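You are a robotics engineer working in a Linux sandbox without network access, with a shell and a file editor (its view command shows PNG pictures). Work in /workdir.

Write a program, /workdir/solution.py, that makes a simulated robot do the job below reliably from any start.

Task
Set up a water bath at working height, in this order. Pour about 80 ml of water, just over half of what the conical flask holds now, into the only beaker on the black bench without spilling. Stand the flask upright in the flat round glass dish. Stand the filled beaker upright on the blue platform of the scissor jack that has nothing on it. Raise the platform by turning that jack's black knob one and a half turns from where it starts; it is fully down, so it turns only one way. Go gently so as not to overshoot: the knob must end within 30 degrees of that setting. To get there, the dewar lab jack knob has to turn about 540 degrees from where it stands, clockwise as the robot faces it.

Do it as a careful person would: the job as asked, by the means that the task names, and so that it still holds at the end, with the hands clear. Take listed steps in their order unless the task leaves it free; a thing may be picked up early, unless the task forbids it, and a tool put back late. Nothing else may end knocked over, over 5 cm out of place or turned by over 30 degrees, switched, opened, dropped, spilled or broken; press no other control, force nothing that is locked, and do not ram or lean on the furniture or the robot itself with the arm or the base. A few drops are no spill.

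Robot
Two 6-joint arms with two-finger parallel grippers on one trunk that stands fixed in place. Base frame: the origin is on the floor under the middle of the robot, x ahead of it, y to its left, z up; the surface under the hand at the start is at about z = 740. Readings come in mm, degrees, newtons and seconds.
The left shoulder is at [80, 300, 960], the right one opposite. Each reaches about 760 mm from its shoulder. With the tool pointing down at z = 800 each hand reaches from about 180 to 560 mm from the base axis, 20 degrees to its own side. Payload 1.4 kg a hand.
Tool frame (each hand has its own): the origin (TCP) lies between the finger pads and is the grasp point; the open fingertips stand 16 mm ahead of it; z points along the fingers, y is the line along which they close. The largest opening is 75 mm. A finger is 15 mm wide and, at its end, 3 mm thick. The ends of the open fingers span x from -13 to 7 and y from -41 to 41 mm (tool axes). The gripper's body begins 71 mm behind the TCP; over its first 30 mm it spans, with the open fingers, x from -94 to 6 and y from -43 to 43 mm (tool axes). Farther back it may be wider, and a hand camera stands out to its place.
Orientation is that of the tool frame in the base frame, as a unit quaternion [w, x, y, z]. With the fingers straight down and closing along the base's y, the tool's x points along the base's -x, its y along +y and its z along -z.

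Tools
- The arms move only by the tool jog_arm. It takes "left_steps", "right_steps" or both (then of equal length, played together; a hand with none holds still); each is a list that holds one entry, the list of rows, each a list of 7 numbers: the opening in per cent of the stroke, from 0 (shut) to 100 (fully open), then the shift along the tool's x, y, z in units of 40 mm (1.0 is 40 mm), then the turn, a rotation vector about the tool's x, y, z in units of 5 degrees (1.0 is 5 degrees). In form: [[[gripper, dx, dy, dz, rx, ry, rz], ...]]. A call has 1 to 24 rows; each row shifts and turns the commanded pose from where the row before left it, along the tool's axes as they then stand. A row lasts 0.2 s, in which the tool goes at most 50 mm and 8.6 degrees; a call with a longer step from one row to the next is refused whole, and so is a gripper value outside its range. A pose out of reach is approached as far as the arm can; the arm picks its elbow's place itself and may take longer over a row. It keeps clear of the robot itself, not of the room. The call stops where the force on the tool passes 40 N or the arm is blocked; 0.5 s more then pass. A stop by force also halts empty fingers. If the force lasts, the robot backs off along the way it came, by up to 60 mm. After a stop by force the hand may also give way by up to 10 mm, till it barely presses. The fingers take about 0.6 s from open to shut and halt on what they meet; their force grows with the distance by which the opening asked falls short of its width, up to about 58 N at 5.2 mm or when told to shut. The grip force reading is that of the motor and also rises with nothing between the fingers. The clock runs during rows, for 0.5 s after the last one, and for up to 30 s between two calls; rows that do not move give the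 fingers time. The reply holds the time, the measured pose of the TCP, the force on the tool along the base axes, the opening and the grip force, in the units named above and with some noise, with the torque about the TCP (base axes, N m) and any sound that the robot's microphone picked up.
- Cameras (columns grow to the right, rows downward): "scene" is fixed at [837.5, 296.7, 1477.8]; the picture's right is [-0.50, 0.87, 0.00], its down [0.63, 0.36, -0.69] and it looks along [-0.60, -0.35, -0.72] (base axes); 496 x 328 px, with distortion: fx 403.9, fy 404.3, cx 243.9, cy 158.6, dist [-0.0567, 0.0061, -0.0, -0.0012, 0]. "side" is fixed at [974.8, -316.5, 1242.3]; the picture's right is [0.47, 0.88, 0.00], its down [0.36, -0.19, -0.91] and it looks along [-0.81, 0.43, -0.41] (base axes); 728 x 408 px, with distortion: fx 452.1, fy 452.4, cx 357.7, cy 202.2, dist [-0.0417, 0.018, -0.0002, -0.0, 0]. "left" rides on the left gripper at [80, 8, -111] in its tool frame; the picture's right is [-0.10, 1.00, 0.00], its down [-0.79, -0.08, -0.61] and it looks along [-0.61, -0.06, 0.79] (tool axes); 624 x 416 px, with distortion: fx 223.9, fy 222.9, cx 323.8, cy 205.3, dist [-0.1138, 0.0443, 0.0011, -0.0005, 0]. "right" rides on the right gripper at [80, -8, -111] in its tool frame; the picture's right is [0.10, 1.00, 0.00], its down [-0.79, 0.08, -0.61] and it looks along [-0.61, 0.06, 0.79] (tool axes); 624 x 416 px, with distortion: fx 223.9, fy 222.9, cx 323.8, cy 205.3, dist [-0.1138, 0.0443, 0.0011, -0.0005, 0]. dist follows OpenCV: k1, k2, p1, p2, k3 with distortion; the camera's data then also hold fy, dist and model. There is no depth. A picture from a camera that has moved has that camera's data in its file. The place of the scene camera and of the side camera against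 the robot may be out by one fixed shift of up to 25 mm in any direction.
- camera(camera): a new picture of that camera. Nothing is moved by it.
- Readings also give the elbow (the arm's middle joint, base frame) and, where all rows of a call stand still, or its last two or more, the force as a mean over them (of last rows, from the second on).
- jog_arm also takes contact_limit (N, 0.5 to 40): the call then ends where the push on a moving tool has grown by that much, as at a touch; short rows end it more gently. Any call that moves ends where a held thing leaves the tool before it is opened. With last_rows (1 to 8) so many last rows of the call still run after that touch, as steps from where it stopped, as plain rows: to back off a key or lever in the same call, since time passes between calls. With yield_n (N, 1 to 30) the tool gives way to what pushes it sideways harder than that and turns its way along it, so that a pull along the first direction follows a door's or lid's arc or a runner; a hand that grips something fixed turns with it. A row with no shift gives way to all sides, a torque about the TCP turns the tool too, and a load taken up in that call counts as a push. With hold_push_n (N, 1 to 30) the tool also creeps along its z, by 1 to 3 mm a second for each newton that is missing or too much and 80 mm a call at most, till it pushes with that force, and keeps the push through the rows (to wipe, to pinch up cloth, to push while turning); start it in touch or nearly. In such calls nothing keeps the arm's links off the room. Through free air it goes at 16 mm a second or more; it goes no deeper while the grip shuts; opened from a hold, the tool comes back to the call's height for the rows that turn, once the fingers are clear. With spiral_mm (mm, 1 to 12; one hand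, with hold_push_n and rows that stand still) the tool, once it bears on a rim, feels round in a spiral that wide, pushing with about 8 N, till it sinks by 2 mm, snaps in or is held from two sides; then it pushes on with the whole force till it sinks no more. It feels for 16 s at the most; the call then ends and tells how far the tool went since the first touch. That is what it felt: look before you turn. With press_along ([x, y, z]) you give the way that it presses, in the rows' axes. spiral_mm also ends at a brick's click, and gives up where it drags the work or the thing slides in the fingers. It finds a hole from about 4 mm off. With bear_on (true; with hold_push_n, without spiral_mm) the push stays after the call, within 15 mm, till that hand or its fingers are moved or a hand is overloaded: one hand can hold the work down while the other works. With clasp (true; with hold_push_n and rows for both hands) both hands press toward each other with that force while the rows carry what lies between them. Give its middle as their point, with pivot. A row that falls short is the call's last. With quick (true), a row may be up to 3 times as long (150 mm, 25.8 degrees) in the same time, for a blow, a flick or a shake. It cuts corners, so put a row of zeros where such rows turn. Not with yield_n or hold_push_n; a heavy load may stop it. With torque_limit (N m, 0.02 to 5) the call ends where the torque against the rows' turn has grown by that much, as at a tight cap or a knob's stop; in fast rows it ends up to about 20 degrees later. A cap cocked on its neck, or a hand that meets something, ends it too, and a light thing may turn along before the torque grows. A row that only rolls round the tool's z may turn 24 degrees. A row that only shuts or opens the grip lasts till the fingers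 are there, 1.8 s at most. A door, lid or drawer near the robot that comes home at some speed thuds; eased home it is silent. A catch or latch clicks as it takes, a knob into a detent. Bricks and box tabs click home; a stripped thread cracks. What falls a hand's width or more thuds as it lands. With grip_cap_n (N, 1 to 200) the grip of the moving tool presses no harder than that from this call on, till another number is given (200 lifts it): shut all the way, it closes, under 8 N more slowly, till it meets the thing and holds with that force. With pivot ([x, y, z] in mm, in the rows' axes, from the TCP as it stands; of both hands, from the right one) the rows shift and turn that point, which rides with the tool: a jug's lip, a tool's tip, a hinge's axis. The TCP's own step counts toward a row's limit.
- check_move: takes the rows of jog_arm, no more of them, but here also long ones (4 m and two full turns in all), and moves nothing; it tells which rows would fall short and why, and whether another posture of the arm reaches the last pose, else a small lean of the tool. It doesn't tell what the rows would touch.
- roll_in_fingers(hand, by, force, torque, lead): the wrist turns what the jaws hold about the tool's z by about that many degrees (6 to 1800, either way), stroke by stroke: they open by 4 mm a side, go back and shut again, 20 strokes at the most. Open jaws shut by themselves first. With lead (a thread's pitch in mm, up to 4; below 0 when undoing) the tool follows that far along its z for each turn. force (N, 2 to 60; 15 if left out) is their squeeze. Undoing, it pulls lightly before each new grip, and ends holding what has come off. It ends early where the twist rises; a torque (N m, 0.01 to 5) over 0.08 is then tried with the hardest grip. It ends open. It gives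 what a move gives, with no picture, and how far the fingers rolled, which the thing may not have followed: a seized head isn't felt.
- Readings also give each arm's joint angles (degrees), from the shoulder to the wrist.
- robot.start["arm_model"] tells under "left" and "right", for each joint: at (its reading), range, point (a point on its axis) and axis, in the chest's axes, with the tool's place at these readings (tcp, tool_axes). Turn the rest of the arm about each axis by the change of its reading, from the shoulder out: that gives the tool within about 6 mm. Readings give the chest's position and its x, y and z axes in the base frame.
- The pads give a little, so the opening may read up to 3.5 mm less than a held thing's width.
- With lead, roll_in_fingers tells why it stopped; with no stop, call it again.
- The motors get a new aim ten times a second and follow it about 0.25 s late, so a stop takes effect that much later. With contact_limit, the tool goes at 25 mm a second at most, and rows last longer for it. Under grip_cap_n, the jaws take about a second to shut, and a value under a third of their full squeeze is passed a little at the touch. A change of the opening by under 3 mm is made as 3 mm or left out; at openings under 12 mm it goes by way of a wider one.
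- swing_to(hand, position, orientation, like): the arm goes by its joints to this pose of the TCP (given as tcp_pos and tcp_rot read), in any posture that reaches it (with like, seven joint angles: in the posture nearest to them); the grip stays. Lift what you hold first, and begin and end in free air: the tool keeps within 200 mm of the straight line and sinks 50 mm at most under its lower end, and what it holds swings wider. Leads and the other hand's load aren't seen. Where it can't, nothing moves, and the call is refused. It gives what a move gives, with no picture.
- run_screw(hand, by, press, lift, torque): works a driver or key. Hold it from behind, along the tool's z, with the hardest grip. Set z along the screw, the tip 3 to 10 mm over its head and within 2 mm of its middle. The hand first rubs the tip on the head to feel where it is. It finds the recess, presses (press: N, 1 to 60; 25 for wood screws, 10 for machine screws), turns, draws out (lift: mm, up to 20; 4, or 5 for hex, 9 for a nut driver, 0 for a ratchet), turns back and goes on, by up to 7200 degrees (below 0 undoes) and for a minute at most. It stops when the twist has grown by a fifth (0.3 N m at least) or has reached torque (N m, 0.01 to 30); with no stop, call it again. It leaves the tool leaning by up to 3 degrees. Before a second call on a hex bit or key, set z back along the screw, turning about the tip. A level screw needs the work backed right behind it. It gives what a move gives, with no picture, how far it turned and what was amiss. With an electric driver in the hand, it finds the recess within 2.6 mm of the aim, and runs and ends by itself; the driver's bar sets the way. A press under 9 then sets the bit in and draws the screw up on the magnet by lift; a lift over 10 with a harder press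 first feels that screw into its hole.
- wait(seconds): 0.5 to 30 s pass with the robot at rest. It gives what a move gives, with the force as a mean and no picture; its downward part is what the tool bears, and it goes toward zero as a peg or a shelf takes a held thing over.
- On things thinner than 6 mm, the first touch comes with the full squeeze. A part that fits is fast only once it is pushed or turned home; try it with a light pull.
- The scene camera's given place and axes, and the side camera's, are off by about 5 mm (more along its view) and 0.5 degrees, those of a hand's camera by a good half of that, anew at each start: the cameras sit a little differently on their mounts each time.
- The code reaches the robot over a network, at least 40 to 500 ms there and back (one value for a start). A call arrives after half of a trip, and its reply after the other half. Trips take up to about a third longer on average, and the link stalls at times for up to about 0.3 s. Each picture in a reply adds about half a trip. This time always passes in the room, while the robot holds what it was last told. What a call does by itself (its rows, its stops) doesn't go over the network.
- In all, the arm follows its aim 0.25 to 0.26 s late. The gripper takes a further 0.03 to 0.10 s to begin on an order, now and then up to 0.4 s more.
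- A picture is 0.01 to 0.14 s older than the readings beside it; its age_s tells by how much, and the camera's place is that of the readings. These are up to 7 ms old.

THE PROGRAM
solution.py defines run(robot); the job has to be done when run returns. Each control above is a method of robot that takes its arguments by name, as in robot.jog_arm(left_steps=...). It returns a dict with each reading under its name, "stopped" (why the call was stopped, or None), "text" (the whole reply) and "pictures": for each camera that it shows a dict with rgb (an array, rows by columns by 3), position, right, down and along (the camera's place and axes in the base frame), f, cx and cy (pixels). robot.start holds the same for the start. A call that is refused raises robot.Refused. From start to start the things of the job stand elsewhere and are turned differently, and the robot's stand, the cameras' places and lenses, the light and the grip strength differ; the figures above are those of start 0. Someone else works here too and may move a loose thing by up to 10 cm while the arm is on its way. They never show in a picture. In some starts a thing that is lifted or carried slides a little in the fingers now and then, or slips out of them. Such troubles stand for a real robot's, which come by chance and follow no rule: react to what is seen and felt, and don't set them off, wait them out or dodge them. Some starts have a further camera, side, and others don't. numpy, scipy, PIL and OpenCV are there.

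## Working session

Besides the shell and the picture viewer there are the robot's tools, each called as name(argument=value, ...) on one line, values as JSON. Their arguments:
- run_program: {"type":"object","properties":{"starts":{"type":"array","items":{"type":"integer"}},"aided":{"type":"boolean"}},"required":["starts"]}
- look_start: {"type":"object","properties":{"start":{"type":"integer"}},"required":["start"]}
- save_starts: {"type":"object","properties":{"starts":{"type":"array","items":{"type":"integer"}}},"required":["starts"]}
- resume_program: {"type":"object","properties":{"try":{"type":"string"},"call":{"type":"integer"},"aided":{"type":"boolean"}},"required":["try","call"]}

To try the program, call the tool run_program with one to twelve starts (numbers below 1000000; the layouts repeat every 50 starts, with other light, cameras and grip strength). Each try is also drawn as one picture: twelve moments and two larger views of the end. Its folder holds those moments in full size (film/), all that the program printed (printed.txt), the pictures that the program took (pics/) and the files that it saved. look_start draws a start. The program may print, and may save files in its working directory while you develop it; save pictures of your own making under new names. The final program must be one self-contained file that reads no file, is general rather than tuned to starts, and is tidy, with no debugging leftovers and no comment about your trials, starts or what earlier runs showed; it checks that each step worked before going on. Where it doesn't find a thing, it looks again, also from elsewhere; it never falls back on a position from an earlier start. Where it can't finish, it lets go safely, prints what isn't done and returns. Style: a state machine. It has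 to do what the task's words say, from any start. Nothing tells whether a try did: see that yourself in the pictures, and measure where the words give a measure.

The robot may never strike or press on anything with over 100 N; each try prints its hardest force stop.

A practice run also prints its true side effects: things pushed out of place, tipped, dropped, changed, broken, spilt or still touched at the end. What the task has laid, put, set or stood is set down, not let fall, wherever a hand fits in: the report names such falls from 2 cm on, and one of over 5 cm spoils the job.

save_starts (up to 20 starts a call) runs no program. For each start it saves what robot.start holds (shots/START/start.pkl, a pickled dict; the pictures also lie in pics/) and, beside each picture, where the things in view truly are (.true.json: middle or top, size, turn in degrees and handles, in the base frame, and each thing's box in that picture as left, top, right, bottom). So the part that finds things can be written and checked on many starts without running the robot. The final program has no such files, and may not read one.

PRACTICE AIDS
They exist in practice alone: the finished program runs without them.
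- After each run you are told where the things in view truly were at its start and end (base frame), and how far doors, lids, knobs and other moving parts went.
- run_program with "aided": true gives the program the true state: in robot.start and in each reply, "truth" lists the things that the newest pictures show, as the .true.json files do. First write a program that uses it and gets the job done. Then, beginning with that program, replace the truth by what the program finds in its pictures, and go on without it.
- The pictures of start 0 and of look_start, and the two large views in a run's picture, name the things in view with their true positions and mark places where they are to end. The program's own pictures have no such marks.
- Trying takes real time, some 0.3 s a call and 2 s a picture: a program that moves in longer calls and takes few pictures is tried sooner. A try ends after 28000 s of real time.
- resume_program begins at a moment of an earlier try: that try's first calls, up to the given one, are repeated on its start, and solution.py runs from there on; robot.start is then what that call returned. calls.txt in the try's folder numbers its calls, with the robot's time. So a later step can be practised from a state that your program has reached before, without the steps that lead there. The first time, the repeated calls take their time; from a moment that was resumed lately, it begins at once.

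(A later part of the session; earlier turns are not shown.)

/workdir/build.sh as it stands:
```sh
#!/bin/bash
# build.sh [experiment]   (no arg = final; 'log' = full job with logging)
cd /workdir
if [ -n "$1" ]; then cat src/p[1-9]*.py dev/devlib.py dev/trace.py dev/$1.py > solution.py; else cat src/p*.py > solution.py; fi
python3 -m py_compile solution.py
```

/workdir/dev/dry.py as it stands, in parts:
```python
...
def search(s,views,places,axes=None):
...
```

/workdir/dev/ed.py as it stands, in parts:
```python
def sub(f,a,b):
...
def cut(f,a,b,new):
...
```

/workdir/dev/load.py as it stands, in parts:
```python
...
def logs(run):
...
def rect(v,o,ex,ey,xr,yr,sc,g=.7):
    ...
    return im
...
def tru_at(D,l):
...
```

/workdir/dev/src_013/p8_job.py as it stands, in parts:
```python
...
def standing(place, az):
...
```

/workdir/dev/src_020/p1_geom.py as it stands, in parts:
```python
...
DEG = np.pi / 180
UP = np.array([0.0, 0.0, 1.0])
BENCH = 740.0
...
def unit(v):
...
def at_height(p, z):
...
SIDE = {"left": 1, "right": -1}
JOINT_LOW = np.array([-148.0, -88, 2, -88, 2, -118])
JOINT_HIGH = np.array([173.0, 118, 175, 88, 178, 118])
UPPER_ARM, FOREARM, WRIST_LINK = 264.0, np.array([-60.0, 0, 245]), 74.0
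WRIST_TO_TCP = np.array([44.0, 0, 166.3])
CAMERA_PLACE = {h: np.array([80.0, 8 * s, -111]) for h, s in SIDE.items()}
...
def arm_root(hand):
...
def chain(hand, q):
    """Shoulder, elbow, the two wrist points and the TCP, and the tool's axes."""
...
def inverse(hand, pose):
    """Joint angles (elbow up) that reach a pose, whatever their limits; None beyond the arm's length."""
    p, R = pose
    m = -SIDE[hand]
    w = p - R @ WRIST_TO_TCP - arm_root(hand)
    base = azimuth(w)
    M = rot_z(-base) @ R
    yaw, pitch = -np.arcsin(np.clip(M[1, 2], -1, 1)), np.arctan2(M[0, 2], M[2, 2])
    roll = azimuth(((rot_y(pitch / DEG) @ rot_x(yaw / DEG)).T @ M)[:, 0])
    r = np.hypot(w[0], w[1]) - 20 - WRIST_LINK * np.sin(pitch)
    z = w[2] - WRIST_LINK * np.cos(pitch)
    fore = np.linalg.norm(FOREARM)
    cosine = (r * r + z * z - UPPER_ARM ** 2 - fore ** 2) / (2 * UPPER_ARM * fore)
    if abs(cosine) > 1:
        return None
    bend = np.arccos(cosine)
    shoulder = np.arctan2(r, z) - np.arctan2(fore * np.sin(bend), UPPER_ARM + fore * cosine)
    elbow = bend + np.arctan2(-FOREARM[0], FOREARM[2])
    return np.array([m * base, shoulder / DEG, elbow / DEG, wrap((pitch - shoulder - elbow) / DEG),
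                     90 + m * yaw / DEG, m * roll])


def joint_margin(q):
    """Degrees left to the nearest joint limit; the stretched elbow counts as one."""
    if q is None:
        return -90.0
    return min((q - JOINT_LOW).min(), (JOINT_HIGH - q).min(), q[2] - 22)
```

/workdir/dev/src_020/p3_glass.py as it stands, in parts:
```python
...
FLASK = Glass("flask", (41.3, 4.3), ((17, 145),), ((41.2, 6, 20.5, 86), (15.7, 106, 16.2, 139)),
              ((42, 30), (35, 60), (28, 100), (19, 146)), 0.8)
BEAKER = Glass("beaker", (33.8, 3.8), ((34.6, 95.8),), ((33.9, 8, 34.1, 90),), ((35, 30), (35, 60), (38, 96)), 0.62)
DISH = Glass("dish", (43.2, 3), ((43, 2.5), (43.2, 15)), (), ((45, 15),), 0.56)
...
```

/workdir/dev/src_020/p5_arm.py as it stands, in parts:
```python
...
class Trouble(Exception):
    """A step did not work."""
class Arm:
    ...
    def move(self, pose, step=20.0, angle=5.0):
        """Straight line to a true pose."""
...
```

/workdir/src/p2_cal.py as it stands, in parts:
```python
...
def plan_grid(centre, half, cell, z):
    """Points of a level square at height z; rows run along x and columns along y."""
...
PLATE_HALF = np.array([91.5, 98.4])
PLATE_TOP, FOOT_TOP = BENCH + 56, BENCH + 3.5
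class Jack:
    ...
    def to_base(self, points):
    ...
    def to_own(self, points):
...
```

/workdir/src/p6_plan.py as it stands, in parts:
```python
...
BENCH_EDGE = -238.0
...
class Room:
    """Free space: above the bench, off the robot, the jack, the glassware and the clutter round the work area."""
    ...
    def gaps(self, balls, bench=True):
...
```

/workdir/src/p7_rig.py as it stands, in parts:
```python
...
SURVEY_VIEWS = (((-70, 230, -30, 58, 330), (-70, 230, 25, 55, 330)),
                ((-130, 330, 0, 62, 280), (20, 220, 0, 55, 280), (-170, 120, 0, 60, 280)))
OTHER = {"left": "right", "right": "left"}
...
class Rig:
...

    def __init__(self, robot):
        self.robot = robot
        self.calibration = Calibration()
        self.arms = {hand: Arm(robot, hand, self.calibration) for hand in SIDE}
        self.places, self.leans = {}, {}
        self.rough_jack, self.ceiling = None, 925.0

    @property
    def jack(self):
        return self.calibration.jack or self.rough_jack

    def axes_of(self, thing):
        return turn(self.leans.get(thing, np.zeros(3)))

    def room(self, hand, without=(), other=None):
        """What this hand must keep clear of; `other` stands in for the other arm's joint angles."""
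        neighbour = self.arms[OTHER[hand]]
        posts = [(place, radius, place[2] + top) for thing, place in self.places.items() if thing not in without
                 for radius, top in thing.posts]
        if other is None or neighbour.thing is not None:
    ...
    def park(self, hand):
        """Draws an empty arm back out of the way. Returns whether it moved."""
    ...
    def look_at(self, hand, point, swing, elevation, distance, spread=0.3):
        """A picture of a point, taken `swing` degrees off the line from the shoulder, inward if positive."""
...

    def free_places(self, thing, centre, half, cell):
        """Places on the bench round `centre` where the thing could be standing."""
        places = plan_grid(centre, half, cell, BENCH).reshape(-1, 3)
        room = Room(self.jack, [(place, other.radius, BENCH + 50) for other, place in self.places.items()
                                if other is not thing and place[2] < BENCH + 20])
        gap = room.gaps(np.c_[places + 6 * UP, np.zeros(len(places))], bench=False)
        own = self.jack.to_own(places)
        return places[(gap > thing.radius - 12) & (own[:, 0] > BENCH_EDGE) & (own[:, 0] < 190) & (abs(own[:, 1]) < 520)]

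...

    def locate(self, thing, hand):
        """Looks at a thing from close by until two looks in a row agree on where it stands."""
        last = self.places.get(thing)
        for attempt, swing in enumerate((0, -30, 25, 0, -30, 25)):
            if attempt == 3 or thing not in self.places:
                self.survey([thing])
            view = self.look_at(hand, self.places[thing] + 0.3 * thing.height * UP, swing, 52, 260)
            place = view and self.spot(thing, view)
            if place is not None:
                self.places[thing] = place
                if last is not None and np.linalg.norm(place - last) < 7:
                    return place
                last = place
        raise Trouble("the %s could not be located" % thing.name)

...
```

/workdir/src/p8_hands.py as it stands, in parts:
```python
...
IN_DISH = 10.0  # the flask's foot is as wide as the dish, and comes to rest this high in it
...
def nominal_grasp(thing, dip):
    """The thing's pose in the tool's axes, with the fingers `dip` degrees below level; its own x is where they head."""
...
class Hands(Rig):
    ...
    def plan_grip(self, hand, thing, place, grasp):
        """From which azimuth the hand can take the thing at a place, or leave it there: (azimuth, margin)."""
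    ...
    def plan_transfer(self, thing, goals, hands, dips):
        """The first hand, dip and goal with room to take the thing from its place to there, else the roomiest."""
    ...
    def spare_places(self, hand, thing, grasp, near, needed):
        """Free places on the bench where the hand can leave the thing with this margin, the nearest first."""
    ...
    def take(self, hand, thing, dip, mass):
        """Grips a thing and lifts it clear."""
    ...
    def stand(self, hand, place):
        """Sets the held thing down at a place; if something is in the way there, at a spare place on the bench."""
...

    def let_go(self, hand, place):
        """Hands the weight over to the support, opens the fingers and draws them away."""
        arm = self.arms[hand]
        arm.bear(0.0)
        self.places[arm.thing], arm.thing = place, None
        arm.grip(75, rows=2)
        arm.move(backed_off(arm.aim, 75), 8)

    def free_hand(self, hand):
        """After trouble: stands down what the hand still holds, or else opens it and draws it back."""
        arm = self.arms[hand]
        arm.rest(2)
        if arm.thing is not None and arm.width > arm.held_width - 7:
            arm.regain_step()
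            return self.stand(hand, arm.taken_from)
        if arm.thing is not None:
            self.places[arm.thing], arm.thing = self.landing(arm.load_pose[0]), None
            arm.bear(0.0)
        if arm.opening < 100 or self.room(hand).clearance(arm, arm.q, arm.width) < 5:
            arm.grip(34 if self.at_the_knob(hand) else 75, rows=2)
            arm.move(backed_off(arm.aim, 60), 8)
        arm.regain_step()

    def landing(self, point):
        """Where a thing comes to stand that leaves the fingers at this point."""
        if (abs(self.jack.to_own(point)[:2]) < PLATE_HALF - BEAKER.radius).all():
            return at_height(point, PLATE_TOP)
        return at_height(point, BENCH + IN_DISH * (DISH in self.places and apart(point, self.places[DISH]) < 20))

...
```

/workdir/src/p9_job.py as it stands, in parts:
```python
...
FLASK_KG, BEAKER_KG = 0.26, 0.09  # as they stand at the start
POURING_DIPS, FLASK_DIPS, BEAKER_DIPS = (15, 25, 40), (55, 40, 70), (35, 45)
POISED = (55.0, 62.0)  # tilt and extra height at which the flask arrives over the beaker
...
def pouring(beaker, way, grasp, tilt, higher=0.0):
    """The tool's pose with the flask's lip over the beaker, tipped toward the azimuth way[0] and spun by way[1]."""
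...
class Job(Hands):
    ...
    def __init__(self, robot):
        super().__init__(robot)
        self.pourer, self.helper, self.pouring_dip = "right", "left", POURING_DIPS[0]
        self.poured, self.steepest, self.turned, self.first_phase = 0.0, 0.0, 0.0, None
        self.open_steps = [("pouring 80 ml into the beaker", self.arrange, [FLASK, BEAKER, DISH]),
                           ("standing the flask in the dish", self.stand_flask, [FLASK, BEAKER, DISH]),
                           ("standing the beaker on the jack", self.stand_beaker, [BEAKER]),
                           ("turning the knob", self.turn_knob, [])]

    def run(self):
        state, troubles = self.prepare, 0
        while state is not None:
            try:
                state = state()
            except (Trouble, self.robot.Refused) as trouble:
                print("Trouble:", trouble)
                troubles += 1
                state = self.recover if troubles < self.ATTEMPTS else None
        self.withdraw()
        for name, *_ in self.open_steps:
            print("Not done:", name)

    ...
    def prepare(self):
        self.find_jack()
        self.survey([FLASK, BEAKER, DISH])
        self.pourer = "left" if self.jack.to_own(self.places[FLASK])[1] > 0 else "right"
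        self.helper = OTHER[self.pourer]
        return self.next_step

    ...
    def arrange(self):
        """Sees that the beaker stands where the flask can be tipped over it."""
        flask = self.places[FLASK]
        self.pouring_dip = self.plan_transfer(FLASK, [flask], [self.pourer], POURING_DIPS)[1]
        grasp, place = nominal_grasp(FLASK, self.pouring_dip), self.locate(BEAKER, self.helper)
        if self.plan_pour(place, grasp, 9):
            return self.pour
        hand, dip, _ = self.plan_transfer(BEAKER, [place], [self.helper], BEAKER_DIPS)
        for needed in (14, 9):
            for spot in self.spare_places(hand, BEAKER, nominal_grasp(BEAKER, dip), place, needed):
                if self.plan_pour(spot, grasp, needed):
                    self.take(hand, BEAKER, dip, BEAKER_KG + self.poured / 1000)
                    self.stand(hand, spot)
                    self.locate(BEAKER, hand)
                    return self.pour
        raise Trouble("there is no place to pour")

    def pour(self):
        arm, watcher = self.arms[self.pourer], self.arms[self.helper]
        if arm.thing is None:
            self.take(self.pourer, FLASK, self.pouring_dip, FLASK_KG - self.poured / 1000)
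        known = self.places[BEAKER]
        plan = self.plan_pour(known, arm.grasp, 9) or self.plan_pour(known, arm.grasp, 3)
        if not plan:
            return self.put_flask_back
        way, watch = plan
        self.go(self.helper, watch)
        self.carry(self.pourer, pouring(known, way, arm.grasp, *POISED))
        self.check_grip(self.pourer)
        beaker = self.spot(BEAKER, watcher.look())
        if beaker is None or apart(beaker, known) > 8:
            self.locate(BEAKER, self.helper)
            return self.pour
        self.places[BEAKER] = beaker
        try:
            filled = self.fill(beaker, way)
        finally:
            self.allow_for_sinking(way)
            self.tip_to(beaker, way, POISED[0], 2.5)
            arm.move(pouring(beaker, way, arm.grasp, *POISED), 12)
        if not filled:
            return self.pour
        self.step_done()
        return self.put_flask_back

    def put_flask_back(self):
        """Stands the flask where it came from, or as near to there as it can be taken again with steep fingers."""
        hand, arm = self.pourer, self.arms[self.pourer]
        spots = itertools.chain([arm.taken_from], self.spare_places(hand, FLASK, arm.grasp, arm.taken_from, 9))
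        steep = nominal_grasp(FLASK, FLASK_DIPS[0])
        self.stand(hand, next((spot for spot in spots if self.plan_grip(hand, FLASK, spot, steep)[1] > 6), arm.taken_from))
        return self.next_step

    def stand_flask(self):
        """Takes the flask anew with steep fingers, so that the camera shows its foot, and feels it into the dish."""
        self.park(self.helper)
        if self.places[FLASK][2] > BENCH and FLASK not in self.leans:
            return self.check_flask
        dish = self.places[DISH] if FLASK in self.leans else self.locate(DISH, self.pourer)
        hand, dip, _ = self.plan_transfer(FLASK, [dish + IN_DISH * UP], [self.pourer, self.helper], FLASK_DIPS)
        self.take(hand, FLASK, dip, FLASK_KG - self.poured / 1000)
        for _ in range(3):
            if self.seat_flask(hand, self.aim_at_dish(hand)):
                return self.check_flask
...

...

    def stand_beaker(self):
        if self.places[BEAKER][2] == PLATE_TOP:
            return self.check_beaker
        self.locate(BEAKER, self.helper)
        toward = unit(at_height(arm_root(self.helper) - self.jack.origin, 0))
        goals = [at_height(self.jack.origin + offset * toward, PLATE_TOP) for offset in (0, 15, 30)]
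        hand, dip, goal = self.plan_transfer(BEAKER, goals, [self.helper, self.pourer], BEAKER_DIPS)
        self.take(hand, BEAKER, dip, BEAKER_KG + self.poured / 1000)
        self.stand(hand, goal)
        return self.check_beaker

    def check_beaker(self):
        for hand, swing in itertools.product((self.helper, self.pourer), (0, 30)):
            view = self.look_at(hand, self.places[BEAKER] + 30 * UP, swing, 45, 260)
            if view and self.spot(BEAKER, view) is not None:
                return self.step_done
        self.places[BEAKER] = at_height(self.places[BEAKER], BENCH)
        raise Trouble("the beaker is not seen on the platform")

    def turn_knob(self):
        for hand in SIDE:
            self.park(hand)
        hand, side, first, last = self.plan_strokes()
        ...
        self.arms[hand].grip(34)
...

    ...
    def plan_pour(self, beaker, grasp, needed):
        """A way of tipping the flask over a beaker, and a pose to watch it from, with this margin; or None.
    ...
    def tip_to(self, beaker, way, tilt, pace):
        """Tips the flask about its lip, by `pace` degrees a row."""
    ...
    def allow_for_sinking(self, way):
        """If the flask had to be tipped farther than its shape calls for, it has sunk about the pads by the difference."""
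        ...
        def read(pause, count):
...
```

View /workdir/runs/021_start6/film.png

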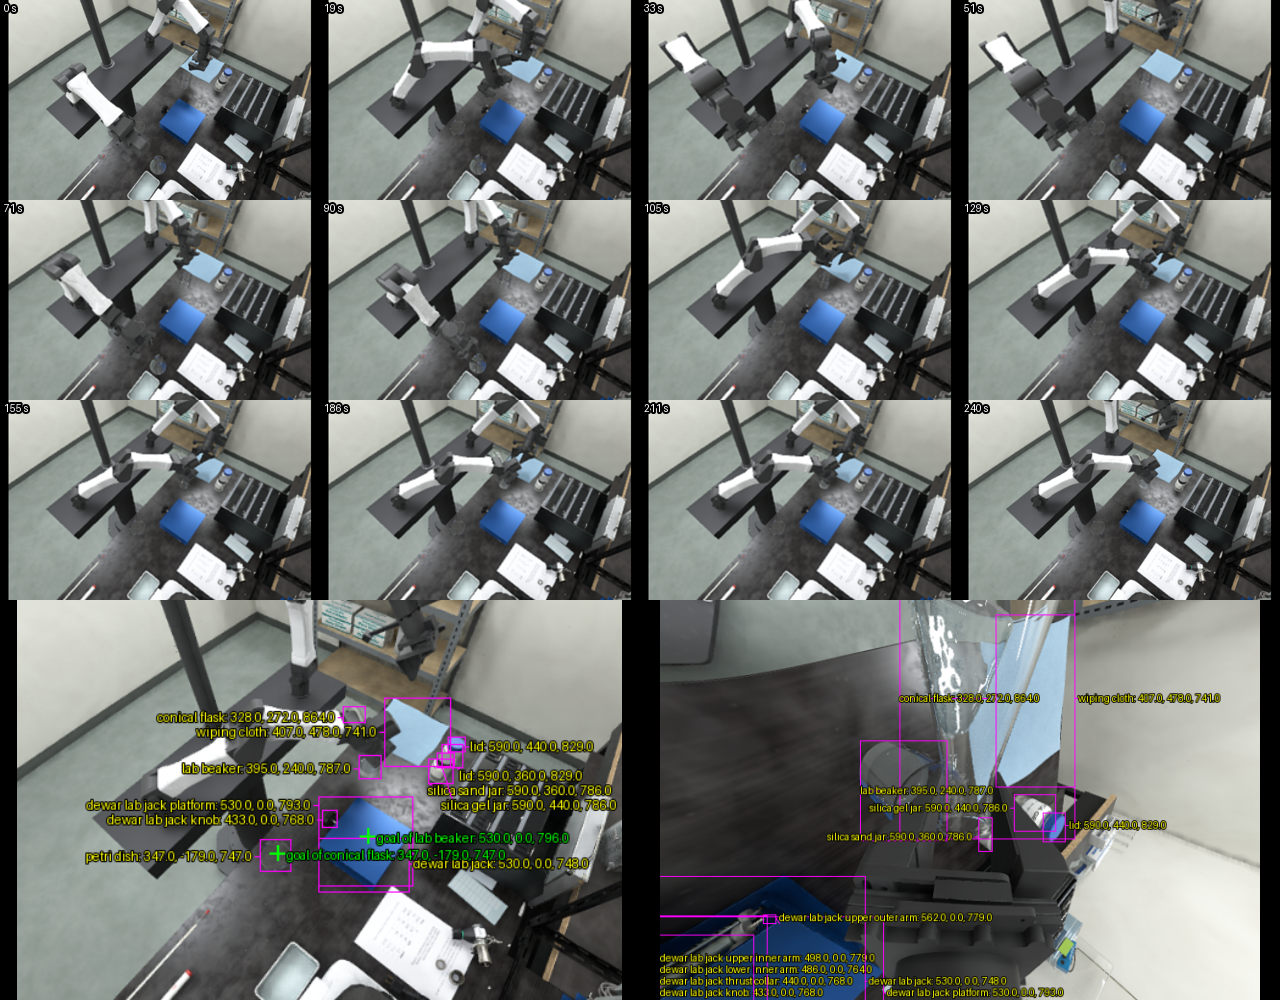

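```bash
cd /workdir && cat dev/q.py; python3 dev/q.py 021_start4 68 96 right | cut -c1-230; python3 dev/q.py 021_start6 80 120 right | cut -c1-230; grep -h " take " runs/021_start19/trace.txt runs/020_start*/trace.txt runs/018*/trace.txt | cut -c1-120
```

```text
exec(open('/workdir/dev/load.py').read())
def show(D,t0=0,t1=1e9,hand=None,names=('conical flask','lab beaker','petri dish')):
    for r in D['q']:
        if t0<=r['t']<=t1 and (hand is None or r['hand']==hand):
            o=[(t['name'][:3],t['centre'],t['tilt']) for t in r['truth'] or [] if t['name'] in names]
            print('%.1f'%r['t'],r['hand'][0],'/'.join(r['tag'].split('/')[-2:]),'n',r['n'],'p',r['pose'][0].round(1),'w',r['width'],'F',r['force'],r['stopped'] or '',*o)
if __name__=='__main__':
    D=logs(sys.argv[1] if '_' in sys.argv[1] else int(sys.argv[1]));show(D,float(sys.argv[2]),float(sys.argv[3]),sys.argv[4] if len(sys.argv)>4 else None)
69.4 r take/close_in n 8 p [ 535.9 -200.5  857.9] w 75.2 F [-3.7  0.3  1.4]  ('con', [532.0, -190.0, 812.0], 0) ('lab', [320.0, 89.0, 787.0], 0) ('pet', [292.0, -269.0, 747.0], 0)
70.4 r take/close_in n 2 p [ 533.5 -200.5  853.8] w 75.2 F [0.9 0.  2.3]  ('con', [532.0, -190.0, 812.0], 0) ('lab', [320.0, 89.0, 787.0], 0) ('pet', [292.0, -269.0, 747.0], 0)
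71.4 r take/close_in n 2 p [ 533.8 -202.1  854.5] w 75.2 F [0.4 0.9 2.4]  ('con', [532.0, -190.0, 812.0], 0) ('lab', [320.0, 89.0, 787.0], 0) ('pet', [292.0, -269.0, 747.0], 0)
72.8 r pour/take n 2 p [ 534.4 -202.7  855.1] w 35.2 F [0.73 0.92 2.22]  ('con', [532.0, -189.0, 813.0], 0) ('lab', [320.0, 89.0, 787.0], 0) ('pet', [292.0, -269.0, 747.0], 0)
74.3 r pour/take n 5 p [ 534.6 -202.8  856.1] w 35.2 F [-0.4  0.6  1.2]  ('con', [532.0, -189.0, 813.0], 0) ('lab', [320.0, 89.0, 787.0], 0) ('pet', [292.0, -269.0, 747.0], 0)
76.3 r pour/take n 7 p [ 533.1 -201.2  880.6] w 35.2 F [-2.  -0.5 -7.1]  ('con', [529.0, -189.0, 837.0], 1) ('lab', [320.0, 89.0, 787.0], 0) ('pet', [292.0, -269.0, 747.0], 0)
77.3 r take/check_grip n 2 p [ 532.9 -200.5  880.4] w 35.2 F [-0.39 -0.13 -6.26]  ('con', [529.0, -189.0, 837.0], 1) ('lab', [320.0, 89.0, 787.0], 0) ('pet', [292.0, -269.0, 747.0], 0)
86.4 r pour/carry n 37 p [382.6 -90.  968.8] w 0.0 F [ 0.   0.6 -0.2] stopped in row 21 (right hand): the held thing left the tool; the commanded pose is now the measured one ('con', [406.0, -90.0, 868.0], 0) ('lab', [320.0, 89.0,
88.5 r recover/free_hand n 2 p [382.6 -90.  968.8] w 0.0 F [ 0.28 -0.11 -0.23]  ('con', [406.0, -90.0, 868.0], 0) ('lab', [320.0, 89.0, 787.0], 0) ('pet', [292.0, -269.0, 747.0], 0)
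90.1 r recover/free_hand n 5 p [383.8 -89.2 971. ] w 0.0 F [0.7 0.7 0.4]  ('con', [406.0, -90.0, 868.0], 0) ('lab', [320.0, 89.0, 787.0], 0) ('pet', [292.0, -269.0, 747.0], 0)
91.5 r recover/free_hand n 2 p [383.5 -88.7 970.7] w 74.8 F [0.98 1.03 0.3 ]  ('con', [406.0, -90.0, 868.0], 0) ('lab', [320.0, 89.0, 787.0], 0) ('pet', [292.0, -269.0, 747.0], 0)
94.2 r recover/free_hand n 11 p [ 331.3 -102.   998.8] w 74.8 F [3.4 1.6 0.8]  ('con', [406.0, -90.0, 868.0], 0) ('lab', [320.0, 89.0, 787.0], 0) ('pet', [292.0, -269.0, 747.0], 0)
82.2 r take/close_in n 9 p [ 572.4 -274.5  857.9] w 75.0 F [-5.2 -0.7  1.7]  ('con', [565.0, -274.0, 812.0], 0) ('lab', [395.0, 240.0, 787.0], 0) ('pet', [347.0, -179.0, 747.0], 0)
83.4 r take/close_in n 2 p [ 568.7 -273.5  854. ] w 75.0 F [ 2.1 -0.5 -3.3]  ('con', [565.0, -274.0, 812.0], 0) ('lab', [395.0, 240.0, 787.0], 0) ('pet', [347.0, -179.0, 747.0], 0)
84.5 r take/close_in n 2 p [ 570.2 -273.4  857.2] w 75.0 F [ 0.1  0.3 -3.2]  ('con', [565.0, -274.0, 812.0], 0) ('lab', [395.0, 240.0, 787.0], 0) ('pet', [347.0, -179.0, 747.0], 0)
86.0 r pour/take n 2 p [ 570.2 -273.   857.2] w 36.1 F [ 0.29 -0.37 -0.61]  ('con', [565.0, -274.0, 813.0], 0) ('lab', [395.0, 240.0, 787.0], 0) ('pet', [347.0, -179.0, 747.0], 0)
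87.8 r pour/take n 5 p [ 570.4 -273.2  857.7] w 36.1 F [-1.1 -0.4 -1.9]  ('con', [565.0, -274.0, 813.0], 0) ('lab', [395.0, 240.0, 787.0], 0) ('pet', [347.0, -179.0, 747.0], 0)
89.9 r pour/take n 7 p [ 569.4 -273.9  881.7] w 36.1 F [ 0.7  0.8 -7.1]  ('con', [563.0, -274.0, 836.0], 0) ('lab', [395.0, 240.0, 787.0], 0) ('pet', [347.0, -179.0, 747.0], 0)
91.1 r take/check_grip n 2 p [ 569.5 -273.7  881.6] w 36.1 F [-0.72  0.19 -5.95]  ('con', [563.0, -274.0, 836.0], 0) ('lab', [395.0, 240.0, 787.0], 0) ('pet', [347.0, -179.0, 747.0], 0)
106.3 r pour/carry n 50 p [373.7 253.7 951.7] w 36.1 F [-1.3 -1.9 -2.6]  ('con', [334.0, 264.0, 923.0], 54) ('lab', [395.0, 240.0, 787.0], 0) ('pet', [347.0, -179.0, 747.0], 0)
107.5 r pour/check_grip n 2 p [373.7 254.1 951.3] w 36.1 F [-4.8  -9.31 -5.04]  ('con', [334.0, 264.0, 923.0], 54) ('lab', [395.0, 240.0, 787.0], 0) ('pet', [347.0, -179.0, 747.0], 0)
113.6 r fill/tip_to n 16 p [373.5 255.6 879.6] w 36.1 F [-2.9 -4.3 -2.9]  ('con', [328.0, 272.0, 858.0], 65) ('lab', [395.0, 240.0, 787.0], 0) ('pet', [347.0, -179.0, 747.0], 0)
116.5 r fill/tip_to n 7 p [374.9 254.6 879.9] w 36.1 F [ 1.7  2.6 -1.1]  ('con', [329.0, 272.0, 859.0], 67) ('lab', [395.0, 240.0, 787.0], 0) ('pet', [347.0, -179.0, 747.0], 0)
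  79 take ['left', 'beaker', 35] -> None [(68.6, np.float64(35.0))]
  121 take ['right', 'flask', 15] -> None [(35.3, np.float64(15.7))]
  274 take ['right', 'flask', 55] -> None [(35.0, np.float64(54.7))]
  352 take ['left', 'beaker', 35] -> None [(68.9, np.float64(23.2))]
  103 take ['right', 'flask', 15] -> None [(35.2, np.float64(15.0))]
286 take ['left', 'beaker', 35] -> None [(69.7, np.float64(35.0))]
  77 take ['right', 'flask', 15] -> None [(35.2, np.float64(15.3))]
253 take !! Trouble('the beaker has slid in the fingers')
  94 take !! Trouble('the flask has slid in the fingers')
  162 take ['right', 'flask', 15] -> None [(35.9, np.float64(15.0))]
358 take !! Trouble('the beaker has slid in the fingers')
  114 take !! Trouble('the flask does not stay in place')
  198 take !! Trouble('the flask does not stay in place')
  278 take ['right', 'flask', 15] -> None [(35.2, np.float64(14.4))]
  443 take ['right', 'flask', 55] -> None [(34.6, np.float64(54.3))]
  506 take ['left', 'beaker', 35] -> None [(71.0, np.float64(35.2))]
830 take ['left', 'beaker', 35] -> None [(71.5, np.float64(35.1))]
  95 take ['left', 'beaker', 35] -> None [(68.1, np.float64(34.9))]
  140 take ['right', 'flask', 15] -> None [(34.6, np.float64(15.2))]
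  333 take ['right', 'flask', 55] -> None [(34.8, np.float64(54.9))]
  400 take ['left', 'beaker', 35] -> None [(69.5, np.float64(34.8))]
686 take ['left', 'beaker', 35] -> None [(69.4, np.float64(34.8))]
```

```bash
cd /workdir && cat > dev/w.py <<'EOF'
exec(open('/workdir/dev/load.py').read())
D=logs(sys.argv[1]);t0,t1=map(float,sys.argv[2:4]);k=int(sys.argv[4]) if len(sys.argv)>4 else 1
L=[l for l in D['views'] if t0<=l['t']<=t1 and 'fill' in l['tag']][::k];ims=[]
for l in L:
    v=l['v'];b=tru_at(D,l)['beaker'];n=unit(at_height(b-v.p,0));ex=np.cross(n,UP)
    im=rect(v,b,ex,UP,(-75,75),(-40,170),1.7,.6);cv2.putText(im,'%.0f'%l['t'],(200,40),0,.6,(0,255,255));ims.append(im)
while len(ims)%5: ims.append(0*ims[0])
cv2.imwrite('v/s.png',np.vstack([np.hstack(ims[i:i+5]) for i in range(0,len(ims),5)]))
EOF
python3 dev/w.py 021_start6 155 212 2; ls runs/021_start6/ runs/021_start6/film; tail -5 runs/021_start6/printed.txt
```

```text
runs/021_start6/:
calls.txt
film
film.png
log.pkl
pics
printed.txt
solution.py
trace.txt

runs/021_start6/film:
00_0s.png
01_19s.png
02_33s.png
03_51s.png
04_71s.png
05_90s.png
06_105s.png
07_129s.png
08_155s.png
09_186s.png
10_211s.png
11_240s.png
Trouble: there is no free way for the flask
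Not done: pouring 80 ml into the beaker
Not done: standing the flask in the dish
Not done: standing the beaker on the jack
Not done: turning the knob
```

View /workdir/v/s.png

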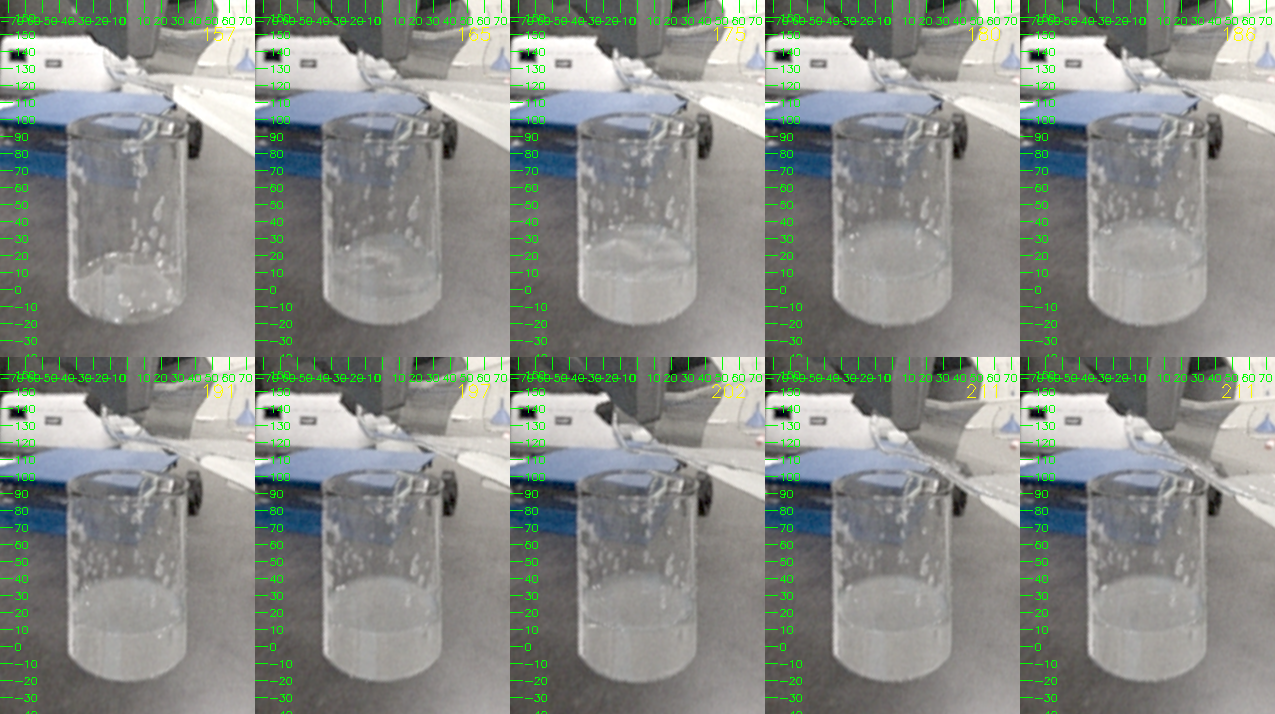

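```bash
cd /workdir && cat > /tmp/e.py <<'EOF'
exec(open('/workdir/dev/ed.py').read())
f='/workdir/src/p1_geom.py'
sub(f,'''    """Joint angles (elbow up) that reach a pose, whatever their limits; None beyond the arm's length."""''','''    """Joint angles (elbow up) for a pose, whatever their limits; the stretched arm just beyond its reach, then None."""''')
sub(f,'''    if abs(cosine) > 1:
        return None
    bend = np.arccos(cosine)
''','''    if not -1 < cosine < 1.12:
        return None
    bend = np.arccos(min(cosine, 0.99))
''')
sub(f,'''    """Degrees left to the nearest joint limit; the stretched elbow counts as one."""
    if q is None:
        return -90.0
    return min((q - JOINT_LOW).min(), (JOINT_HIGH - q).min(), q[2] - 22)''','''    """Degrees left to the nearest joint limit, or mm to the end of the arm's reach."""
    if q is None:
        return -90.0
    return min((q - JOINT_LOW).min(), (JOINT_HIGH - q).min(), ((q[2] - STRETCHED_ELBOW) / 7.1) ** 2 - 1.3)''')
sub(f,"    elbow = bend + np.arctan2(-FOREARM[0], FOREARM[2])\n","    elbow = bend + STRETCHED_ELBOW * DEG\n")
sub(f,"WRIST_TO_TCP = ","STRETCHED_ELBOW = np.arctan2(-FOREARM[0], FOREARM[2]) / DEG\nWRIST_TO_TCP = ")

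f='/workdir/src/p7_rig.py'
cut(f,'    def free_places(self','    def locate(self','''    def free_places(self, thing, centre, half, cell, unsure=()):
        """Places on the bench round `centre` where the thing could be standing."""
        places = plan_grid(centre, half, cell, BENCH).reshape(-1, 3)
        room = Room(self.jack, [(place, other.radius, BENCH + 50) for other, place in self.places.items()
                                if other not in (thing, *unsure) and place[2] < BENCH + 20])
        gap = room.gaps(np.c_[places + 6 * UP, np.zeros(len(places))], bench=False)
        own = self.jack.to_own(places)
        return places[(gap > thing.radius - 12) & (own[:, 0] > BENCH_EDGE) & (own[:, 0] < 190) & (abs(own[:, 1]) < 520)]

    def spot(self, thing, view):
        """Where one picture shows the thing near its last known place, or None."""
        known = self.places[thing]
        places = self.free_places(thing, known, 125, 3.0) if known[2] == BENCH else plan_grid(known, 60, 3.0, known[2])
        place, match = thing.search([view], places.reshape(-1, 3), self.axes_of(thing))
        return place if match > thing.threshold else None

    def survey(self, things):
        """Searches the work area for these things from more and more viewpoints, in the end on the platform too."""
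        missing, views = list(things), {hand: [] for hand in SIDE}
        self.ceiling = 890.0
        for ways in SURVEY_VIEWS:
            for hand in SIDE:
                for ahead, aside, *way in ways:
                    views[hand].append(self.look_at(hand, self.jack.to_base([ahead, aside * SIDE[hand], BENCH]), *way))
                self.park(hand)
            for thing in list(missing):
                areas = [(hand, self.free_places(thing, self.jack.to_base([-30, 250 * side, 0]), 300, 4.0, missing))
                         for hand, side in SIDE.items()]
                if ways is SURVEY_VIEWS[-1]:
                    areas += [(hand, self.jack.to_base(plan_grid((0, 0), 100, 4.0, PLATE_TOP).reshape(-1, 3))) for hand in SIDE]
                place, match = max((thing.search(list(filter(None, views[hand])), places) for hand, places in areas),
                                   key=lambda found: found[1])
                if match > thing.threshold:
                    self.places[thing] = place
                    self.leans.pop(thing, None)
                    missing.remove(thing)
            if not missing:
                self.ceiling = None
                return
        raise Trouble("not found: the " + ", the ".join(thing.name for thing in missing))

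''')
f='/workdir/src/p8_hands.py'
sub(f,"            return self.stand(hand, arm.taken_from)\n","            return self.put_back(hand)\n")
sub(f,"    def let_go(self, hand, place):",'''    def put_back(self, hand, suits=lambda place: True):
        """Stands the held thing on the bench: where it came from, or else on the nearest spare place that suits."""
        arm = self.arms[hand]
        places = itertools.chain([arm.taken_from] if arm.taken_from[2] == BENCH else [],
                                 self.spare_places(hand, arm.thing, arm.grasp, arm.taken_from, 6))
        self.stand(hand, next(filter(suits, places), arm.taken_from))

    def let_go(self, hand, place):''')
sub(f,"< PLATE_HALF - BEAKER.radius).all():","< PLATE_HALF + 15).all():")
f='/workdir/src/p9_job.py'
cut(f,'        """Stands the flask where it came from, or','        return self.next_step','''        """Stands the flask where it can be taken again with steep fingers."""
        steep = nominal_grasp(FLASK, FLASK_DIPS[0])
        self.put_back(self.pourer, lambda place: self.plan_grip(self.pourer, FLASK, place, steep)[1] > 6)
''')
sub(f,'''            self.allow_for_sinking(way)
            self.tip_to(beaker, way, POISED[0], 2.5)
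            arm.move(pouring(beaker, way, arm.grasp, *POISED), 12)
''','''            self.tip_to(beaker, way, POISED[0], 2.5)
            arm.move(pouring(beaker, way, arm.grasp, *POISED), 12)
            self.allow_for_sinking(way)
''')
sub(f,'''        flask = self.places[FLASK]
        self.pouring_dip = self.plan_transfer(FLASK, [flask], [self.pourer], POURING_DIPS)[1]
''','''        self.pourer, self.pouring_dip, _ = self.plan_transfer(FLASK, [self.places[FLASK]], [self.pourer, self.helper], POURING_DIPS)
''')
sub(f,"        if self.plan_pour(place, grasp, 9):","        if place[2] == BENCH and self.plan_pour(place, grasp, 9):")
sub(f,'''        self.pourer, self.helper, self.pouring_dip = "right", "left", POURING_DIPS[0]''','''        self.pourer, self.pouring_dip = "right", POURING_DIPS[0]''')
sub(f,"        self.helper = OTHER[self.pourer]\n","")
sub(f,"    def run(self):",'''    @property
    def helper(self):
        return OTHER[self.pourer]

    def run(self):''')
cut(f,"    def stand_beaker(self):","    def turn_knob",'''    def stand_beaker(self):
        if self.well_on_platform(self.locate(BEAKER, self.helper)):
            return self.check_beaker
        toward = unit(at_height(arm_root(self.helper) - self.jack.origin, 0))
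        goals = [at_height(self.jack.origin + offset * toward, PLATE_TOP) for offset in (0, 15, 30)]
        hand, dip, goal = self.plan_transfer(BEAKER, goals, [self.helper, self.pourer], BEAKER_DIPS)
        self.take(hand, BEAKER, dip, BEAKER_KG + self.poured / 1000)
        self.stand(hand, goal)
        return self.check_beaker

    def check_beaker(self):
        for hand, swing in itertools.product((self.helper, self.pourer), (0, 30)):
            view = self.look_at(hand, self.places[BEAKER] + 30 * UP, swing, 45, 260)
            place = view and self.spot(BEAKER, view)
            if place is not None and self.well_on_platform(place):
                return self.step_done
        raise Trouble("the beaker is not seen on the platform")

    def well_on_platform(self, place):
        return place[2] == PLATE_TOP and (abs(self.jack.to_own(place)[:2]) < PLATE_HALF - BEAKER.radius - 10).all()

''')
sub(f,'''        if self.places[FLASK][2] > BENCH and FLASK not in self.leans:''','''        if self.places[FLASK][2] == BENCH + IN_DISH and FLASK not in self.leans:''')
EOF
python3 /tmp/e.py; for a in "0 0" "5 1" "5 2"; do OMP_NUM_THREADS=1 python3 dev/dry.py 'range(50)' $a | cut -c1-300 | sed 's/knob v.*//'; done
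cat > /tmp/t.py <<'EOF'
exec(open('/workdir/dev/load.py').read())
D=logs('021_start4');j=D['jack']
L=[l for l in D['views'] if 95<l['t']<150]
for h in SIDE:
    V=[l['v'] for l in L if l['v'].name==h];print(h,len(V))
    P=j.to_base(plan_grid((0,0),100,4.,PLATE_TOP).reshape(-1,3))
    for t in (FLASK,BEAKER,DISH):
        p,m=t.search(V,P);print(t.name,j.to_own(p),m)
    for v in V:
        p,m=FLASK.search([v],P);print('  ',j.to_own(p),m)
EOF
python3 /tmp/t.py
```

```text
ok 50 of 50 moved ['0', '3', '5', '6', '7', '8', '13', '15', '19', '20', '23', '26', '27', '28', '31', '32', '33', '35', '38', '41', '42', '43', '46', '48', '49'] 
ok 50 of 50 moved ['0', '3', '5', '6', '7', '8', '9', '10', '13', '15', '18', '19', '20', '23', '26', '27', '28', '30', '31', '32', '33', '35', '38', '41', '42', '43', '46', '48', '49'] 
ok 50 of 50 moved ['0', '3', '5', '6', '7', '8', '13', '15', '19', '20', '23', '26', '27', '28', '31', '32', '33', '34', '35', '36', '38', '42', '43', '46', '49'] 
left 5
flask [-72. -88. 796.] 1.35474921125648
beaker [-70.75 -79.74 796.  ] 0.9782992042856772
dish [-71.26 -91.49 796.  ] 0.874361478012131
   [-73.75 -88.27 796.  ] 0.6120791055001213
   [-70.75 -88.24 796.  ] 0.706370981168721
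   [-72. -88. 796.] 0.5592459013171935
   [-71.25 -87.74 796.  ] 0.8253882459409778
   [-69.25  63.99 796.  ] 0.39588695997307466
right 5
flask [-71.02 -90.49 796.  ] 1.0828537803116398
beaker [-80.   -95.75 796.  ] 0.5976559634577786
dish [-70.5  -88.23 796.  ] 0.7384169945588698
   [-71.02 -93.74 796.  ] 0.9846015459821588
   [-71.26 -91.24 796.  ] 1.0141171586448163
   [-73.76 -91.52 796.  ] 1.0461257833156228
   [-73.02 -89.76 796.  ] 1.0864487177326987
   [-71.74 -89.25 796.  ] 1.007280741422416
```

```bash
cd /workdir && ./build.sh log && echo built
```

```text
built
```

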